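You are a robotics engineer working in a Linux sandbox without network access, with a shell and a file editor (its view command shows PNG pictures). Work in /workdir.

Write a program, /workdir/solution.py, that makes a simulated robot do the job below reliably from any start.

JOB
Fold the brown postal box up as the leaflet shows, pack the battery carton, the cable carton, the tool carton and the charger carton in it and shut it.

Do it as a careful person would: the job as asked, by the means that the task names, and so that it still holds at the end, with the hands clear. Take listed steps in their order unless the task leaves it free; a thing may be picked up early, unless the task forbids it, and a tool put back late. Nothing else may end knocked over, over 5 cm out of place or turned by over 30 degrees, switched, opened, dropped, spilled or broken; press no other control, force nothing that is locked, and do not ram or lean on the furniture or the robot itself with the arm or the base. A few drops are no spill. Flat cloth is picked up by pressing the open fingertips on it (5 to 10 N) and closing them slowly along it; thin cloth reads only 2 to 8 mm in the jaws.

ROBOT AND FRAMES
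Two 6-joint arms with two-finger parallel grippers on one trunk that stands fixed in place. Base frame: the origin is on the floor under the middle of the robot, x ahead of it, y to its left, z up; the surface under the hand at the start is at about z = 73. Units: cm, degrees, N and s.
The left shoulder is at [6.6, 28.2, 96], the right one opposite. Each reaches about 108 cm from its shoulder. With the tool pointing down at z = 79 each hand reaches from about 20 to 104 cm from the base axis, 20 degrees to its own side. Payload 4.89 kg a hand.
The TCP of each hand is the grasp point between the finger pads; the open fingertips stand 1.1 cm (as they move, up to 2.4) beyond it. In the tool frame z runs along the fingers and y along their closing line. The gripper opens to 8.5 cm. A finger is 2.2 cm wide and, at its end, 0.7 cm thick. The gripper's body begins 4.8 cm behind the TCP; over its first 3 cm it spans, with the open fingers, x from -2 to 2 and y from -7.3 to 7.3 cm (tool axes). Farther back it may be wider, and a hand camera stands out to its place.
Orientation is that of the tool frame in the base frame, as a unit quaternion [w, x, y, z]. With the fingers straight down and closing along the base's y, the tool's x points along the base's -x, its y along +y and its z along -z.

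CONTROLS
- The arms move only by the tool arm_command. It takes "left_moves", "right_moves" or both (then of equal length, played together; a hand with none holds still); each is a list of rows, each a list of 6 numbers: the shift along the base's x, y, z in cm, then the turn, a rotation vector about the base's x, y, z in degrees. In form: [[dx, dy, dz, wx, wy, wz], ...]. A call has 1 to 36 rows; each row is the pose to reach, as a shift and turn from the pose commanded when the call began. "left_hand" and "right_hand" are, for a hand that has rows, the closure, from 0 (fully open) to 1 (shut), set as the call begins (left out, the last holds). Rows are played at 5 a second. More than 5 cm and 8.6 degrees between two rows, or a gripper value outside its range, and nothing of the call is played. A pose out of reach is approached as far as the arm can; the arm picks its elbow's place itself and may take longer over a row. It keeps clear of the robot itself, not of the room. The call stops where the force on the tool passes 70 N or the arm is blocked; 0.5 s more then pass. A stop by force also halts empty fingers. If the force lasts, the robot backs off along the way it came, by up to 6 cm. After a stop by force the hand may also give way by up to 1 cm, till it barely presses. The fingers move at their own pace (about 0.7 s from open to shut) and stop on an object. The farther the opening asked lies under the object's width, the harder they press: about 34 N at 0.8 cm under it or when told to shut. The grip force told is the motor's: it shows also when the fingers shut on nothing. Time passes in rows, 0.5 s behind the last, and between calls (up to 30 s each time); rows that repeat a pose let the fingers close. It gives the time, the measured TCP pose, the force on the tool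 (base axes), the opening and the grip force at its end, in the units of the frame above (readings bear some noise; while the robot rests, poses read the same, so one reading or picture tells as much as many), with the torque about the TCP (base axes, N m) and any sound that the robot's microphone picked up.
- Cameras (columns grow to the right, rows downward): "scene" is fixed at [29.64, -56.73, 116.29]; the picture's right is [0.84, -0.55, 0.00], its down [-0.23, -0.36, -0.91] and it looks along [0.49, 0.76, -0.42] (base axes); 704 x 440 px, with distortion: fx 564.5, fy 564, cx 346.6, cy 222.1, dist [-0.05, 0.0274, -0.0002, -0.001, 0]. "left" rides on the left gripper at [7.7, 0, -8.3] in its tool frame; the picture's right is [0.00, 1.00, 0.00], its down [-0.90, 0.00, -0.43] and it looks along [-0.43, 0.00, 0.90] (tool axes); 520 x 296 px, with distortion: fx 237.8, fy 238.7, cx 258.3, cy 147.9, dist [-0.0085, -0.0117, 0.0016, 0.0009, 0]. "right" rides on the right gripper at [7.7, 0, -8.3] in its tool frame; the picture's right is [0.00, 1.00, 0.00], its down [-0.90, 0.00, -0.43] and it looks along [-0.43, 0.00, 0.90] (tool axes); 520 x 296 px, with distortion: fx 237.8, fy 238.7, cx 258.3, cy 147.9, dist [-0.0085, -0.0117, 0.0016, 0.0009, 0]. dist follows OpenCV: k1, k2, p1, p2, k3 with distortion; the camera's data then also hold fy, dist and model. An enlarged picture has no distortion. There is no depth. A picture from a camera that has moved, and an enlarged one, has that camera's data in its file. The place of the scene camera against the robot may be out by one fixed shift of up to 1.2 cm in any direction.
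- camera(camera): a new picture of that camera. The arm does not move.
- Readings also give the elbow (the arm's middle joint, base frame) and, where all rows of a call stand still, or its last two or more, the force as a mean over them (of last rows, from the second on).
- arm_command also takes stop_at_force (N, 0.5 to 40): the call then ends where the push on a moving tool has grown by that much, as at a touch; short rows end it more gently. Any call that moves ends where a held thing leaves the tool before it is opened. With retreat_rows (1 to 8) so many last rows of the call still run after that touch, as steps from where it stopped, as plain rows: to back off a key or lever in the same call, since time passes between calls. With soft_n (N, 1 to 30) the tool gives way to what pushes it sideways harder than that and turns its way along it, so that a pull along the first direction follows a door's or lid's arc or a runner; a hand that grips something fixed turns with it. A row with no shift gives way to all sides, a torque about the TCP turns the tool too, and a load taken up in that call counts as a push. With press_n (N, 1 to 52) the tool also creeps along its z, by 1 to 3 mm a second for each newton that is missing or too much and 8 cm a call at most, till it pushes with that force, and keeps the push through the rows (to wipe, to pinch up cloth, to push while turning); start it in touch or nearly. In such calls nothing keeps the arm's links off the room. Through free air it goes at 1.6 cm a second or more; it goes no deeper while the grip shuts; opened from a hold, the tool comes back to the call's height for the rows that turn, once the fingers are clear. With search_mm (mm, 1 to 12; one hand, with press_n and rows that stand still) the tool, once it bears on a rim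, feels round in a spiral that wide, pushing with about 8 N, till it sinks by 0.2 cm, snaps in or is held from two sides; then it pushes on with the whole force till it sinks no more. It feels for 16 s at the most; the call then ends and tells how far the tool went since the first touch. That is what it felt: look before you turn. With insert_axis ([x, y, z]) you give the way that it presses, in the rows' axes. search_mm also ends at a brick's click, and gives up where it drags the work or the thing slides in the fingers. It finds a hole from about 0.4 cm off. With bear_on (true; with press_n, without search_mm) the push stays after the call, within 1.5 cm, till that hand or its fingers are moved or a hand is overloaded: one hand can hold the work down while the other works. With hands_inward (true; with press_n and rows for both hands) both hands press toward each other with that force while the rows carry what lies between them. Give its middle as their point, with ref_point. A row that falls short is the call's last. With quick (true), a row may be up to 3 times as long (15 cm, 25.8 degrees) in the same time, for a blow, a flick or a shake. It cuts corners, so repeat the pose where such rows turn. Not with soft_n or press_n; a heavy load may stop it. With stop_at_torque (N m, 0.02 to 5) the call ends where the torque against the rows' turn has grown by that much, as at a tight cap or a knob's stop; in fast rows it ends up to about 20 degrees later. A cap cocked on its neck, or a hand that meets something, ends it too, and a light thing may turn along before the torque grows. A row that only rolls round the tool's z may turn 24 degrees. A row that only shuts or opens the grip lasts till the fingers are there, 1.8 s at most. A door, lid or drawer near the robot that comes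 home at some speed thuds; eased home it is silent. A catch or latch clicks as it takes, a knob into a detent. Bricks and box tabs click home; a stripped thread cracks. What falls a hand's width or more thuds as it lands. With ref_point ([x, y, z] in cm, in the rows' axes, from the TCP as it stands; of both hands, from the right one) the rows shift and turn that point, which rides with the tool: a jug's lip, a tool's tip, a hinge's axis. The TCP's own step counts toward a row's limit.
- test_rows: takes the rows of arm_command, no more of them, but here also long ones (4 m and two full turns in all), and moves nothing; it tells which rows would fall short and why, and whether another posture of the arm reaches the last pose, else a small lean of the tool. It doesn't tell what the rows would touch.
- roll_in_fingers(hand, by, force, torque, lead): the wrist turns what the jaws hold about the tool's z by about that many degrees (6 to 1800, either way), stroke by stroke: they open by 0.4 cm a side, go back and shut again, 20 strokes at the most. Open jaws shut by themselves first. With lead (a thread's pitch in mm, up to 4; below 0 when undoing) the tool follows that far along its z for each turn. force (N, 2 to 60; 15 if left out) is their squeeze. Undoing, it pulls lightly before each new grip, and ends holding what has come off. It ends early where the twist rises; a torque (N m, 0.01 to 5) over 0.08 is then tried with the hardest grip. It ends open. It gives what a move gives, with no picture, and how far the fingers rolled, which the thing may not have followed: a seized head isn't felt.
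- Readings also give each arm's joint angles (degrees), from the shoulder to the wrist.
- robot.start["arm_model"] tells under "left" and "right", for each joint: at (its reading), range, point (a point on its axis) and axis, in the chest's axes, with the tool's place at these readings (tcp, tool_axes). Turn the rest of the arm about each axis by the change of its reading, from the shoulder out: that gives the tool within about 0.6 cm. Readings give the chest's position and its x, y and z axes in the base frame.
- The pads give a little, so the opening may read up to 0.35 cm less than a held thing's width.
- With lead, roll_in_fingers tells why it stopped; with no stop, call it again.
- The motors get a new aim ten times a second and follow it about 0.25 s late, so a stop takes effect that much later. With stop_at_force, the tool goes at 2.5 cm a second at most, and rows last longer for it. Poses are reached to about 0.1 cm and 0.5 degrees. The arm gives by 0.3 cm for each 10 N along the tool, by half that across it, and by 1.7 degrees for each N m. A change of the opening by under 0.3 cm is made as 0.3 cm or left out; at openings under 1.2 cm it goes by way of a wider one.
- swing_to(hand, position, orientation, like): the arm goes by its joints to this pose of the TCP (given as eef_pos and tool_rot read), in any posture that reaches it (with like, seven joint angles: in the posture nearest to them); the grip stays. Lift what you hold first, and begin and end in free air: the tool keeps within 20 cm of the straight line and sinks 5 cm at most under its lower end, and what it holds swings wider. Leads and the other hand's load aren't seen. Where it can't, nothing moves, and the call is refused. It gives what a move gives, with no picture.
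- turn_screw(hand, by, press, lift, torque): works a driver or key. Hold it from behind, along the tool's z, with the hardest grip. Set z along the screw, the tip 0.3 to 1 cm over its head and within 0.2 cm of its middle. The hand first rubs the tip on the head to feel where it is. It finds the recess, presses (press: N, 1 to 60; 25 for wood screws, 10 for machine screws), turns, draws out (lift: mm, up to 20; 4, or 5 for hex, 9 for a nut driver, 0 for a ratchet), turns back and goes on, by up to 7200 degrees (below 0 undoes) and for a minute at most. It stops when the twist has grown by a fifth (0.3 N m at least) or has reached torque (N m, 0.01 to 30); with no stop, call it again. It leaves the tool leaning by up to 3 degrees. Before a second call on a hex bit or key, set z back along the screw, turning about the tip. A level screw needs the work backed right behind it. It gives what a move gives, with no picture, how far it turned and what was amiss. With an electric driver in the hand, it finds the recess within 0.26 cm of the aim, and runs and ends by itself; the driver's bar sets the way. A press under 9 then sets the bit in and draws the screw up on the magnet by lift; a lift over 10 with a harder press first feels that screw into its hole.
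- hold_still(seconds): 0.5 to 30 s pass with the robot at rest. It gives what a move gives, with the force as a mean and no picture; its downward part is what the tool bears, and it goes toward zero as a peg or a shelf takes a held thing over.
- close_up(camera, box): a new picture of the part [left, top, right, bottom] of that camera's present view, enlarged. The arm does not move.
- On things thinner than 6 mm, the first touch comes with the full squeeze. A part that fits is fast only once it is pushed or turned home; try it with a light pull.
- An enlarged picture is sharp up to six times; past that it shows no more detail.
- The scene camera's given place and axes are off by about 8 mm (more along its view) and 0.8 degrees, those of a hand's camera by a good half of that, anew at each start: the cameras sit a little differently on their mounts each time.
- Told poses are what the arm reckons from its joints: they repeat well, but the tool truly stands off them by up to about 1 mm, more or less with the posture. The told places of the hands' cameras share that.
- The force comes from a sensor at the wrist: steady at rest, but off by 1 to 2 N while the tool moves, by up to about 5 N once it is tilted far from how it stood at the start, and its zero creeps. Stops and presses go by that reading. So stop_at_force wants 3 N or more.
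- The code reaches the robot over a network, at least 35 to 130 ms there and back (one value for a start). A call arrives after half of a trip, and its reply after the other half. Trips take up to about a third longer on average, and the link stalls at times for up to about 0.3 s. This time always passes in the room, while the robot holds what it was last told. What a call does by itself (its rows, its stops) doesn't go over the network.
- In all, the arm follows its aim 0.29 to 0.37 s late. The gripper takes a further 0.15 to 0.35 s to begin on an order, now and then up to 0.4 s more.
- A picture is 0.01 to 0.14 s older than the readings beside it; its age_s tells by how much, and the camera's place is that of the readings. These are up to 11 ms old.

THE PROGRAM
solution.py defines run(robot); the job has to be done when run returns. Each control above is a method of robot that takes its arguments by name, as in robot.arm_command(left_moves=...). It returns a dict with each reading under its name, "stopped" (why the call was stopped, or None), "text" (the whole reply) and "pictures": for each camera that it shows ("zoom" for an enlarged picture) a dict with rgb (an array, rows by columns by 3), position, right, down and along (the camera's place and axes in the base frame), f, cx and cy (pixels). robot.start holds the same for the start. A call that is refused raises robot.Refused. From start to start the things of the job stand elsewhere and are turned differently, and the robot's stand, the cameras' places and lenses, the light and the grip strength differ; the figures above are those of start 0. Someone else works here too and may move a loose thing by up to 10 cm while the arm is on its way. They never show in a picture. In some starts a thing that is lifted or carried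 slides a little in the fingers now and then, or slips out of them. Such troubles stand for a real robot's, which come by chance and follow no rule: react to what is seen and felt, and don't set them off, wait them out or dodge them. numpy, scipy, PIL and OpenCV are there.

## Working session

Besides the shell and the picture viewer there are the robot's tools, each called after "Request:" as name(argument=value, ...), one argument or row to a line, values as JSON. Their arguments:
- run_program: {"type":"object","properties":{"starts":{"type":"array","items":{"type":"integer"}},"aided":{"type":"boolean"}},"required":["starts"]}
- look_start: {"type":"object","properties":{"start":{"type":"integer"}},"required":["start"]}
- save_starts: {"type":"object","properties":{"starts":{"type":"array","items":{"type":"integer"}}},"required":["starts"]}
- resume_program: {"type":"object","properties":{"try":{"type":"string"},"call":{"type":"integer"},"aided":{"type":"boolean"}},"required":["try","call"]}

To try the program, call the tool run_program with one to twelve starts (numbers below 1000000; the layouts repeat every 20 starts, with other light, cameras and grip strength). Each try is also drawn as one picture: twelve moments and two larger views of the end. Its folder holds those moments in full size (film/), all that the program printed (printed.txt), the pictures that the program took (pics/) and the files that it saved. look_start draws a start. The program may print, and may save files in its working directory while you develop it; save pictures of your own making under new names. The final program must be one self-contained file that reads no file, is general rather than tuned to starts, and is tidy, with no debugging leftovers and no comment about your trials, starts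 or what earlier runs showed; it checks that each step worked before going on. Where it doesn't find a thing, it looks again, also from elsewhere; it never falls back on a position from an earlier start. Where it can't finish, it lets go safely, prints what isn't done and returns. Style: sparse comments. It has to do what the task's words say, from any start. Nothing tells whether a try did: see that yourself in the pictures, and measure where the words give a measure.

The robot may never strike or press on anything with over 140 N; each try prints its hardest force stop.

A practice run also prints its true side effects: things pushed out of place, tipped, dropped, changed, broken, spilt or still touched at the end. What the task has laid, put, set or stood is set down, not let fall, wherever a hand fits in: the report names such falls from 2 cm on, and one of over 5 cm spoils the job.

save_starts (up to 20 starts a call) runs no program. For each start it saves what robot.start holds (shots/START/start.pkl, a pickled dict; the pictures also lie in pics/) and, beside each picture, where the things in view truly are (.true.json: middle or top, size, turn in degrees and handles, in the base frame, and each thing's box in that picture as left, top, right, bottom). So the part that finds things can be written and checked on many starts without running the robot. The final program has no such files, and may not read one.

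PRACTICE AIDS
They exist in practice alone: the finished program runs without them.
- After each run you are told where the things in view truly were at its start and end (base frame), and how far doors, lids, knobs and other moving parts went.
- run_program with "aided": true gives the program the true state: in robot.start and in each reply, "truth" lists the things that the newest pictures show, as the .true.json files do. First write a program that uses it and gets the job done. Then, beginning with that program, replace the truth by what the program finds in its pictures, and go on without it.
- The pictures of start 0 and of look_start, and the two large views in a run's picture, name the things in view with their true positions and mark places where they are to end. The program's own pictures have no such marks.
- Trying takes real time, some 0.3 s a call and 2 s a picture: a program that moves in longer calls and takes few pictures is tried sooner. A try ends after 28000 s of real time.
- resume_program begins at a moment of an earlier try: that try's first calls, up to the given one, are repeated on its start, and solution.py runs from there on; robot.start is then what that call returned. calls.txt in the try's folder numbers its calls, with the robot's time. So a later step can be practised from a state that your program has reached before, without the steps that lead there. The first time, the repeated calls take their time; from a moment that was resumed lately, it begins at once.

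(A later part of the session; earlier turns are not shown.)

Request:
run_program(
  starts=[0,2,3,7,8,13],
  aided=true,
)

```text
start 0: the program ran to its end; ended at 868 s after 366 calls; force stops 0; side effects: none; picture: runs/035_start0/film.png
truly, at the start (base frame, cm): brown postal box middle [67.1, 10.6, 73.1], turned 28.0 degrees; battery carton middle [74.0, 36.4, 73.8], turned -108.0 degrees; brown postal box inside top [67.1, 10.8, 73.3], turned 28.0 degrees; cable carton middle [93.4, 42.9, 74.0], turned 53.0 degrees; tool carton middle [60.5, -15.8, 73.9], turned -113.0 degrees; charger carton middle [88.0, -15.8, 74.2], turned -25.0 degrees; brown postal box left front ear middle [62.5, -4.1, 73.1], turned to -0.0 degrees (shut 90.0, open 0.0); brown postal box left side middle [57.4, 5.3, 73.1], turned to 0.0 degrees (shut 90.0, open 0.0); brown postal box lid middle [57.3, 28.8, 73.1], turned to -0.0 degrees (shut 90.0, open 0.0); brown postal box right lid wing middle [66.0, 33.9, 73.1], turned to 0.0 degrees (shut 90.0, open 0.0); brown postal box lid flap middle [52.7, 37.3, 73.1], turned to 0.0 degrees (shut 90.0, open 0.0); brown postal box back wall middle [62.1, 20.0, 73.1], turned to -0.0 degrees (shut 90.0, open 0.0); brown postal box right back ear middle [71.9, 25.2, 73.1], turned to 0.0 degrees (shut 90.0, open 0.0); brown postal box front wall middle [72.2, 1.3, 73.1], turned to -0.0 degrees (shut 90.0, open 0.0); brown postal box wall top middle [73.5, -1.2, 73.1], turned to -0.0 degrees (shut 90.0, open 0.0); brown postal box inner wall middle [74.8, -3.6, 73.1], turned to -0.0 degrees (shut 90.0, open 0.0)
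truly, at the end (base frame, cm): brown postal box middle [66.1, -11.8, 73.1], turned 6.0 degrees; brown postal box inside top [66.1, -11.7, 73.3], turned 6.0 degrees; tool carton middle [63.6, -14.9, 74.2], turned -85.0 degrees; brown postal box wall top middle [66.9, -19.7, 78.1], turned to 89.9 degrees (shut 90.0, open 0.0); brown postal box back wall middle [65.4, -3.7, 75.6], turned to 90.4 degrees (shut 90.0, open 0.0); brown postal box lid flap middle [66.8, -18.9, 76.3], turned to 92.4 degrees (shut 90.0, open 0.0); brown postal box front wall middle [66.9, -20.0, 75.6], turned to 89.4 degrees (shut 90.0, open 0.0); brown postal box lid middle [66.1, -11.4, 78.2], turned to 88.7 degrees (shut 90.0, open 0.0); brown postal box right lid wing middle [74.4, -10.9, 76.3], turned to 87.7 degrees (shut 90.0, open 0.0); brown postal box right side middle [74.8, -11.0, 75.6], turned to 89.2 degrees (shut 90.0, open 0.0); brown postal box left lid wing middle [57.9, -12.5, 76.3], turned to 87.8 degrees (shut 90.0, open 0.0); brown postal box left side middle [57.5, -12.7, 75.6], turned to 89.7 degrees (shut 90.0, open 0.0); new screen middle [67.5, -44.5, 74.0], turned -90.0 degrees; red pressure pad middle [76.5, -44.5, 74.3], turned -90.0 degrees; wooden parts rest middle [67.5, -44.5, 73.4], turned -90.0 degrees; postal box leaflet middle [93.8, 13.3, 86.3], turned -88.0 degrees
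truly, parts that move: brown postal box left front ear turns from 90 (shut) to 0 (open) degrees: -0 at the start, -26.3 to 156.2 on the way, 89.6 at the end; brown postal box left side turns from 90 (shut) to 0 (open) degrees: 0 at the start, 0 to 145.6 on the way, 89.7 at the end; brown postal box lid turns from 90 (shut) to 0 (open) degrees: -0 at the start, -0.8 to 88.7 on the way, 88.7 at the end; brown postal box right lid wing turns from 90 (shut) to 0 (open) degrees: 0 at the start, 0 to 98.2 on the way, 87.7 at the end; brown postal box lid flap turns from 90 (shut) to 0 (open) degrees: 0 at the start, 0 to 157.5 on the way, 92.4 at the end; brown postal box back wall turns from 90 (shut) to 0 (open) degrees: -0 at the start, -0.2 to 90.5 on the way, 90.4 at the end; brown postal box right back ear turns from 90 (shut) to 0 (open) degrees: 0 at the start, -20.5 to 153.8 on the way, 89.9 at the end; brown postal box front wall turns from 90 (shut) to 0 (open) degrees: -0 at the start, -0.1 to 92.4 on the way, 89.4 at the end
Could not shut the lid: the lid does not stay shut
The box is folded, packed and shut.

start 2: the program ran to its end; ended at 761 s after 325 calls; force stops 0; side effects: none; picture: runs/035_start2/film.png
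truly, at the start (base frame, cm): brown postal box middle [54.4, 18.0, 73.1], turned -174.0 degrees; battery carton middle [42.2, 43.3, 73.8], turned 58.0 degrees; brown postal box inside top [54.4, 17.8, 73.3], turned -174.0 degrees; cable carton middle [55.9, 42.4, 74.0], turned 48.0 degrees; tool carton middle [49.0, -22.8, 73.9], turned 36.0 degrees; charger carton middle [60.6, -32.5, 74.2], turned -164.0 degrees; brown postal box inner wall middle [52.8, 34.1, 73.1], turned to 0.0 degrees (shut 90.0, open 0.0); brown postal box wall top middle [53.1, 31.3, 73.1], turned to -0.0 degrees (shut 90.0, open 0.0); brown postal box front wall middle [53.4, 28.6, 73.1], turned to -0.0 degrees (shut 90.0, open 0.0); brown postal box left front ear middle [64.4, 29.7, 73.1], turned to -0.0 degrees (shut 90.0, open 0.0); brown postal box right front ear middle [42.3, 27.6, 73.1], turned to -0.0 degrees (shut 90.0, open 0.0); brown postal box lid middle [56.4, -2.7, 73.1], turned to 0.0 degrees (shut 90.0, open 0.0); brown postal box left side middle [65.4, 19.0, 73.1], turned to 0.0 degrees (shut 90.0, open 0.0); brown postal box lid flap middle [57.3, -12.3, 73.1], turned to 0.0 degrees (shut 90.0, open 0.0); postal box leaflet middle [79.0, 1.5, 86.3], turned -89.0 degrees; brown postal box right lid wing middle [46.4, -3.9, 73.1], turned to 0.0 degrees (shut 90.0, open 0.0)
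truly, at the end (base frame, cm): brown postal box middle [50.6, 12.1, 73.1], turned 179.0 degrees; brown postal box inside top [50.6, 12.0, 73.3], turned 179.0 degrees; brown postal box wall top middle [50.7, 20.0, 78.1], turned to 90.2 degrees (shut 90.0, open 0.0); brown postal box back wall middle [50.4, 4.0, 75.6], turned to 90.5 degrees (shut 90.0, open 0.0); brown postal box lid flap middle [50.7, 19.2, 76.2], turned to 92.8 degrees (shut 90.0, open 0.0); brown postal box front wall middle [50.7, 20.3, 75.6], turned to 89.4 degrees (shut 90.0, open 0.0); brown postal box lid middle [50.6, 11.7, 78.1], turned to 89.1 degrees (shut 90.0, open 0.0); brown postal box left lid wing middle [58.9, 11.9, 76.2], turned to 87.7 degrees (shut 90.0, open 0.0); brown postal box left side middle [59.3, 12.0, 75.6], turned to 89.2 degrees (shut 90.0, open 0.0); brown postal box right lid wing middle [42.3, 12.2, 76.2], turned to 87.7 degrees (shut 90.0, open 0.0); brown postal box right side middle [41.9, 12.3, 75.6], turned to 89.4 degrees (shut 90.0, open 0.0); postal box leaflet middle [79.0, 1.5, 86.3], turned -89.0 degrees
truly, parts that move: brown postal box inner wall turns from 90 (shut) to 0 (open) degrees: 0 at the start, 0 to 109.3 on the way, 88.9 at the end; brown postal box wall top turns from 90 (shut) to 0 (open) degrees: -0 at the start, -0 to 97.4 on the way, 90.2 at the end; brown postal box front wall turns from 90 (shut) to 0 (open) degrees: -0 at the start, -0.1 to 92.5 on the way, 89.4 at the end; brown postal box left front ear turns from 90 (shut) to 0 (open) degrees: -0 at the start, -24.1 to 155.7 on the way, 89.6 at the end; brown postal box right front ear turns from 90 (shut) to 0 (open) degrees: -0 at the start, -27.3 to 157.4 on the way, 89.6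 at the end; brown postal box lid turns from 90 (shut) to 0 (open) degrees: 0 at the start, -0.9 to 89.1 on the way, 89.1 at the end; brown postal box left side turns from 90 (shut) to 0 (open) degrees: 0 at the start, 0 to 144.8 on the way, 89.2 at the end; brown postal box lid flap turns from 90 (shut) to 0 (open) degrees: 0 at the start, 0 to 158.2 on the way, 92.8 at the end
The box is folded, packed and shut.

start 3: the program ran to its end; ended at 785 s after 324 calls; force stops 0; side effects: none; picture: runs/035_start3/film.png
truly, at the start (base frame, cm): brown postal box middle [59.8, 5.0, 73.1], turned 0.0 degrees; battery carton middle [48.4, 45.8, 73.8], turned -141.0 degrees; brown postal box inside top [59.8, 5.2, 73.3], turned 0.0 degrees; cable carton middle [74.9, 42.8, 74.0], turned -164.0 degrees; tool carton middle [46.8, -16.3, 73.9], turned 49.0 degrees; charger carton middle [57.5, -29.3, 74.2], turned 148.0 degrees; brown postal box lid flap middle [59.6, 35.4, 73.1], turned to 0.0 degrees (shut 90.0, open 0.0); brown postal box lid middle [59.6, 25.7, 73.1], turned to 0.0 degrees (shut 90.0, open 0.0); brown postal box left lid wing middle [49.6, 26.0, 73.1], turned to 0.0 degrees (shut 90.0, open 0.0); brown postal box right lid wing middle [69.7, 26.1, 73.1], turned to 0.0 degrees (shut 90.0, open 0.0); brown postal box inner wall middle [59.9, -11.2, 73.1], turned to 0.0 degrees (shut 90.0, open 0.0); brown postal box wall top middle [59.9, -8.4, 73.1], turned to -0.0 degrees (shut 90.0, open 0.0); brown postal box front wall middle [59.9, -5.6, 73.1], turned to -0.0 degrees (shut 90.0, open 0.0); brown postal box left front ear middle [48.8, -5.8, 73.1], turned to -0.0 degrees (shut 90.0, open 0.0); brown postal box back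 wall middle [59.7, 15.6, 73.1], turned to -0.0 degrees (shut 90.0, open 0.0); brown postal box right front ear middle [71.0, -5.7, 73.1], turned to -0.0 degrees (shut 90.0, open 0.0)
truly, at the end (base frame, cm): brown postal box inside top [55.8, -11.8, 73.3], turned 3.0 degrees; brown postal box wall top middle [56.3, -19.8, 78.1], turned to 85.4 degrees (shut 90.0, open 0.0); brown postal box back wall middle [55.3, -3.9, 75.6], turned to 90.5 degrees (shut 90.0, open 0.0); brown postal box lid flap middle [56.2, -19.0, 76.1], turned to 93.8 degrees (shut 90.0, open 0.0); brown postal box front wall middle [56.3, -20.2, 75.6], turned to 89.4 degrees (shut 90.0, open 0.0); brown postal box inner wall middle [56.3, -19.4, 75.7], turned to 93.7 degrees (shut 90.0, open 0.0); brown postal box lid middle [55.8, -11.5, 78.1], turned to 89.3 degrees (shut 90.0, open 0.0); brown postal box right lid wing middle [64.1, -11.4, 76.2], turned to 87.7 degrees (shut 90.0, open 0.0); brown postal box right side middle [64.5, -11.5, 75.6], turned to 89.1 degrees (shut 90.0, open 0.0); brown postal box left lid wing middle [47.6, -12.3, 76.2], turned to 87.8 degrees (shut 90.0, open 0.0); brown postal box left side middle [47.2, -12.5, 75.6], turned to 89.6 degrees (shut 90.0, open 0.0); postal box leaflet middle [83.4, 9.4, 86.3], turned -88.0 degrees; new screen middle [57.5, -44.5, 74.0], turned -90.0 degrees; red pressure pad middle [66.5, -44.5, 74.3], turned -90.0 degrees; wooden parts rest middle [57.5, -44.5, 73.4], turned -90.0 degrees; open yellow phone middle [48.5, -44.5, 74.3], turned -90.0 degrees
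truly, parts that move: brown postal box lid flap turns from 90 (shut) to 0 (open) degrees: 0 at the start, 0 to 159.8 on the way, 93.8 at the end; brown postal box lid turns from 90 (shut) to 0 (open) degrees: 0 at the start, -0.8 to 89.3 on the way, 89.3 at the end; brown postal box left lid wing turns from 90 (shut) to 0 (open) degrees: 0 at the start, 0 to 99.8 on the way, 87.8 at the end; brown postal box right lid wing turns from 90 (shut) to 0 (open) degrees: 0 at the start, 0 to 96.2 on the way, 87.7 at the end; brown postal box inner wall turns from 90 (shut) to 0 (open) degrees: 0 at the start, 0 to 107.2 on the way, 93.7 at the end; brown postal box wall top turns from 90 (shut) to 0 (open) degrees: -0 at the start, -0 to 97.9 on the way, 85.4 at the end; brown postal box front wall turns from 90 (shut) to 0 (open) degrees: -0 at the start, -0.1 to 92.3 on the way, 89.4 at the end; brown postal box left front ear turns from 90 (shut) to 0 (open) degrees: -0 at the start, -27.9 to 154.7 on the way, 89.6 at the end
The box is folded, packed and shut.

start 7: the program ran to its end; ended at 153 s after 81 calls; force stops 0; side effects: none; picture: runs/035_start7/film.png
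truly, at the start (base frame, cm): brown postal box middle [67.3, 2.4, 73.1], turned -10.0 degrees; battery carton middle [64.2, 41.2, 73.8], turned -112.0 degrees; brown postal box inside top [67.3, 2.5, 73.3], turned -10.0 degrees; cable carton middle [89.6, 34.0, 74.0], turned -9.0 degrees; tool carton middle [72.6, -29.2, 73.9], turned 136.0 degrees; charger carton middle [82.5, -35.5, 74.2], turned -151.0 degrees; brown postal box inner wall middle [64.6, -13.6, 73.1], turned to 0.0 degrees (shut 90.0, open 0.0); brown postal box wall top middle [65.0, -10.9, 73.1], turned to -0.0 degrees (shut 90.0, open 0.0); brown postal box left front ear middle [54.5, -6.4, 73.1], turned to -0.0 degrees (shut 90.0, open 0.0); brown postal box front wall middle [65.5, -8.1, 73.1], turned to -0.0 degrees (shut 90.0, open 0.0); brown postal box right front ear middle [76.4, -10.1, 73.1], turned to -0.0 degrees (shut 90.0, open 0.0); brown postal box left lid wing middle [60.8, 24.8, 73.1], turned to 0.0 degrees (shut 90.0, open 0.0); brown postal box left side middle [56.3, 4.2, 73.1], turned to -0.0 degrees (shut 90.0, open 0.0); brown postal box left back ear middle [58.1, 14.6, 73.1], turned to 0.0 degrees (shut 90.0, open 0.0); brown postal box lid middle [70.7, 22.8, 73.1], turned to 0.0 degrees (shut 90.0, open 0.0); brown postal box lid flap middle [72.3, 32.3, 73.1], turned to 0.0 degrees (shut 90.0, open 0.0)
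truly, at the end (base frame, cm): brown postal box middle [70.0, 2.3, 73.1], turned -2.0 degrees; battery carton middle [64.2, 41.2, 73.8], turned -112.0 degrees; brown postal box inside top [70.0, 2.5, 73.3], turned -2.0 degrees; cable carton middle [89.6, 34.0, 74.0], turned -9.0 degrees; tool carton middle [72.6, -29.2, 73.9], turned 136.0 degrees; charger carton middle [82.5, -35.5, 74.2], turned -151.0 degrees; brown postal box right side middle [80.9, 1.9, 74.1], turned to 23.7 degrees (shut 90.0, open 0.0); brown postal box right back ear middle [81.2, 12.5, 74.1], turned to 0.2 degrees (shut 90.0, open 0.0); postal box leaflet middle [98.5, -1.9, 86.3], turned -92.0 degrees; brown postal box left side middle [61.2, 2.6, 75.6], turned to 86.0 degrees (shut 90.0, open 0.0); brown postal box left front ear middle [60.2, -8.0, 75.6], turned to -11.0 degrees (shut 90.0, open 0.0); brown postal box front wall middle [69.6, -8.3, 73.2], turned to 0.1 degrees (shut 90.0, open 0.0); brown postal box right front ear middle [80.5, -8.8, 74.1], turned to 0.0 degrees (shut 90.0, open 0.0); brown postal box back wall middle [70.3, 12.9, 73.1], turned to 0.0 degrees (shut 90.0, open 0.0); brown postal box wall top middle [69.5, -11.1, 73.2], turned to -0.0 degrees (shut 90.0, open 0.0); brown postal box right lid wing middle [80.8, 23.0, 73.1], turned to -0.0 degrees (shut 90.0, open 0.0)
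truly, parts that move: brown postal box inner wall turns from 90 (shut) to 0 (open) degrees: 0 at the start, 0 to 0 on the way, -0 at the end; brown postal box wall top turns from 90 (shut) to 0 (open) degrees: -0 at the start, -0 to -0 on the way, -0 at the end; brown postal box left front ear turns from 90 (shut) to 0 (open) degrees: -0 at the start, -25.3 to -0 on the way, -11 at the end; brown postal box front wall turns from 90 (shut) to 0 (open) degrees: -0 at the start, -0 to 0.1 on the way, 0.1 at the end; brown postal box right front ear turns from 90 (shut) to 0 (open) degrees: -0 at the start, -0 to 0.1 on the way, 0 at the end; brown postal box left lid wing turns from 90 (shut) to 0 (open) degrees: 0 at the start, 0 to 0 on the way, 0 at the end; brown postal box left side turns from 90 (shut) to 0 (open) degrees: -0 at the start, -0 to 145.2 on the way, 86 at the end; brown postal box left back ear turns from 90 (shut) to 0 (open) degrees: 0 at the start, -25.2 to 0.1 on the way, -11 at the end
Could not raise the sides: left hand out of reach, approached as far as the arm can
Could not raise the sides: left hand out of reach, approached as far as the arm can
Could not raise the sides: left hand out of reach, approached as far as the arm can
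Could not raise the sides: left hand out of reach, approached as far as the arm can
Not done: raise the sides, fold the front ears in, fold the back ears in, roll the front wall over, pack the cartons, crease the lid's wings, crease the lid's flap, shut the lid

start 8: the program ran to its end; ended at 839 s after 342 calls; force stops 0; side effects: none; picture: runs/035_start8/film.png
truly, at the start (base frame, cm): brown postal box middle [58.8, -3.5, 73.1], turned 30.0 degrees; battery carton middle [56.9, 36.5, 73.8], turned -175.0 degrees; brown postal box inside top [58.7, -3.4, 73.3], turned 30.0 degrees; cable carton middle [67.4, 39.1, 74.0], turned -87.0 degrees; tool carton middle [62.2, -35.7, 73.9], turned -155.0 degrees; charger carton middle [49.0, -22.4, 74.2], turned 33.0 degrees; brown postal box right lid wing middle [56.9, 19.8, 73.1], turned to 0.0 degrees (shut 90.0, open 0.0); brown postal box inner wall middle [66.9, -17.5, 73.1], turned to -0.0 degrees (shut 90.0, open 0.0); brown postal box right back ear middle [63.0, 11.2, 73.1], turned to 0.0 degrees (shut 90.0, open 0.0); brown postal box wall top middle [65.6, -15.1, 73.1], turned to -0.0 degrees (shut 90.0, open 0.0); red pressure pad middle [71.5, -49.5, 74.3], turned -90.0 degrees; brown postal box front wall middle [64.1, -12.7, 73.1], turned to -0.0 degrees (shut 90.0, open 0.0); brown postal box lid middle [48.3, 14.4, 73.1], turned to 0.0 degrees (shut 90.0, open 0.0); new screen middle [62.5, -49.5, 74.0], turned -90.0 degrees; postal box leaflet middle [88.3, 8.0, 86.3], turned -87.0 degrees; brown postal box left front ear middle [54.6, -18.4, 73.1], turned to -0.0 degrees (shut 90.0, open 0.0)
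truly, at the end (base frame, cm): brown postal box middle [60.5, -11.9, 73.1], turned 3.0 degrees; brown postal box inside top [60.5, -11.7, 73.3], turned 3.0 degrees; brown postal box wall top middle [61.0, -19.8, 78.1], turned to 89.9 degrees (shut 90.0, open 0.0); brown postal box back wall middle [60.0, -3.8, 75.6], turned to 90.5 degrees (shut 90.0, open 0.0); brown postal box lid flap middle [60.9, -19.0, 76.1], turned to 94.1 degrees (shut 90.0, open 0.0); brown postal box front wall middle [61.0, -20.1, 75.6], turned to 89.4 degrees (shut 90.0, open 0.0); brown postal box lid middle [60.5, -11.5, 78.1], turned to 89.1 degrees (shut 90.0, open 0.0); brown postal box right lid wing middle [68.8, -11.3, 76.2], turned to 87.7 degrees (shut 90.0, open 0.0); brown postal box right side middle [69.2, -11.4, 75.6], turned to 89.2 degrees (shut 90.0, open 0.0); brown postal box left lid wing middle [52.2, -12.3, 76.2], turned to 87.8 degrees (shut 90.0, open 0.0); brown postal box left side middle [51.9, -12.4, 75.6], turned to 89.6 degrees (shut 90.0, open 0.0); postal box leaflet middle [88.3, 8.0, 86.3], turned -87.0 degrees; new screen middle [62.5, -49.5, 74.0], turned -90.0 degrees; wooden parts rest middle [62.5, -49.5, 73.4], turned -90.0 degrees; red pressure pad middle [71.5, -49.5, 74.3], turned -90.0 degrees; open yellow phone middle [53.5, -49.5, 74.3], turned -90.0 degrees
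truly, parts that move: brown postal box right lid wing turns from 90 (shut) to 0 (open) degrees: 0 at the start, 0 to 100.4 on the way, 87.7 at the end; brown postal box inner wall turns from 90 (shut) to 0 (open) degrees: -0 at the start, -0 to 109 on the way, 89.3 at the end; brown postal box right back ear turns from 90 (shut) to 0 (open) degrees: 0 at the start, -24.5 to 154.2 on the way, 90 at the end; brown postal box wall top turns from 90 (shut) to 0 (open) degrees: -0 at the start, -0 to 98.9 on the way, 89.9 at the end; brown postal box front wall turns from 90 (shut) to 0 (open) degrees: -0 at the start, -0.1 to 92.2 on the way, 89.4 at the end; brown postal box lid turns from 90 (shut) to 0 (open) degrees: 0 at the start, -0.8 to 89.1 on the way, 89.1 at the end; brown postal box left front ear turns from 90 (shut) to 0 (open) degrees: -0 at the start, -23.3 to 157.7 on the way, 89.6 at the end; brown postal box left side turns from 90 (shut) to 0 (open) degrees: 0 at the start, 0 to 144.5 on the way, 89.6 at the end
Could not shut the lid: the lid does not stay shut
The box is folded, packed and shut.

start 13: the program ran to its end; ended at 763 s after 319 calls; force stops 0; side effects: none; picture: runs/035_start13/film.png
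truly, at the start (base frame, cm): brown postal box middle [53.3, -9.3, 73.2], turned 19.0 degrees; battery carton middle [55.8, 28.0, 73.8], turned -32.0 degrees; brown postal box inside top [53.2, -9.1, 73.3], turned 19.0 degrees; cable carton middle [68.8, 29.7, 74.0], turned -29.0 degrees; tool carton middle [50.2, -39.1, 73.9], turned 94.0 degrees; charger carton middle [41.0, -31.8, 74.2], turned 118.0 degrees; postal box leaflet middle [78.9, -0.6, 86.3], turned -89.0 degrees; brown postal box right lid wing middle [55.9, 13.9, 73.1], turned to 0.0 degrees (shut 90.0, open 0.0); brown postal box right back ear middle [60.3, 4.3, 73.2], turned to 0.0 degrees (shut 90.0, open 0.0); brown postal box inner wall middle [58.6, -24.6, 73.1], turned to 0.0 degrees (shut 90.0, open 0.0); brown postal box wall top middle [57.7, -22.0, 73.1], turned to 0.0 degrees (shut 90.0, open 0.0); brown postal box lid middle [46.4, 10.3, 73.1], turned to 0.0 degrees (shut 90.0, open 0.0); brown postal box lid flap middle [43.3, 19.4, 73.1], turned to 0.0 degrees (shut 90.0, open 0.0); brown postal box front wall middle [56.8, -19.3, 73.1], turned to 0.0 degrees (shut 90.0, open 0.0); brown postal box right side middle [63.8, -5.6, 73.2], turned to 0.0 degrees (shut 90.0, open 0.0); red pressure pad middle [61.5, -59.5, 74.3], turned -90.0 degrees
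truly, at the end (base frame, cm): brown postal box middle [50.3, -11.9, 73.1], turned 3.0 degrees; brown postal box inside top [50.3, -11.7, 73.3], turned 3.0 degrees; brown postal box wall top middle [50.6, -19.7, 78.1], turned to 87.7 degrees (shut 90.0, open 0.0); brown postal box back wall middle [49.9, -3.8, 75.6], turned to 90.5 degrees (shut 90.0, open 0.0); brown postal box lid flap middle [50.6, -18.9, 76.2], turned to 94.2 degrees (shut 90.0, open 0.0); brown postal box front wall middle [50.7, -20.1, 75.6], turned to 89.4 degrees (shut 90.0, open 0.0); brown postal box inner wall middle [50.6, -19.3, 75.7], turned to 91.4 degrees (shut 90.0, open 0.0); brown postal box lid middle [50.2, -11.4, 78.1], turned to 89.0 degrees (shut 90.0, open 0.0); brown postal box right lid wing middle [58.5, -11.4, 76.2], turned to 87.7 degrees (shut 90.0, open 0.0); brown postal box right side middle [58.9, -11.5, 75.6], turned to 89.1 degrees (shut 90.0, open 0.0); brown postal box left lid wing middle [42.0, -12.2, 76.2], turned to 87.8 degrees (shut 90.0, open 0.0); brown postal box left side middle [41.6, -12.3, 75.6], turned to 89.6 degrees (shut 90.0, open 0.0); postal box leaflet middle [79.0, -0.6, 86.3], turned -89.0 degrees; new screen middle [52.5, -59.5, 74.0], turned -90.0 degrees; wooden parts rest middle [52.5, -59.5, 73.4], turned -90.0 degrees; red pressure pad middle [61.5, -59.5, 74.3], turned -90.0 degrees
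truly, parts that move: brown postal box right lid wing turns from 90 (shut) to 0 (open) degrees: 0 at the start, 0 to 100.5 on the way, 87.7 at the end; brown postal box right back ear turns from 90 (shut) to 0 (open) degrees: 0 at the start, -23.6 to 153.9 on the way, 90 at the end; brown postal box inner wall turns from 90 (shut) to 0 (open) degrees: 0 at the start, 0 to 108.6 on the way, 91.4 at the end; brown postal box wall top turns from 90 (shut) to 0 (open) degrees: 0 at the start, 0 to 97.4 on the way, 87.7 at the end; brown postal box lid turns from 90 (shut) to 0 (open) degrees: 0 at the start, -0.8 to 89 on the way, 89 at the end; brown postal box lid flap turns from 90 (shut) to 0 (open) degrees: 0 at the start, 0 to 160.4 on the way, 94.2 at the end; brown postal box front wall turns from 90 (shut) to 0 (open) degrees: 0 at the start, -0.1 to 92.4 on the way, 89.4 at the end; brown postal box right side turns from 90 (shut) to 0 (open) degrees: 0 at the start, 0 to 144.6 on the way, 89.1 at the end
The box is folded, packed and shut.
```

```bash
cd /workdir && ls && wc -l src/*.py && cat build.sh last.sh
```

```text
__pycache__
build.sh
dev
last.sh
pics
runs
shots
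solution.py
src
src_old
start0
tmp
  262 src/a_core.py
  197 src/b_sight.py
  145 src/c_things.py
  195 src/d_bench.py
  137 src/e_pack.py
  230 src/f_fold.py
  179 src/g_lid.py
 1345 total
#!/bin/bash
# build.sh final | spy [extra files]
cd /workdir; if [ "$1" = final ]; then cat src/[a-y]*.py > solution.py; else shift; cat src/[a-y]*.py dev/spy.py "$@" > solution.py; fi; python3 -m pyflakes solution.py 2>/dev/null; python3 -m py_compile solution.py
#!/bin/bash
cd /workdir; n=$(ls runs | tail -1 | cut -c1-3); for d in runs/${n}_*; do echo $d; cat $d/log.txt; done
```

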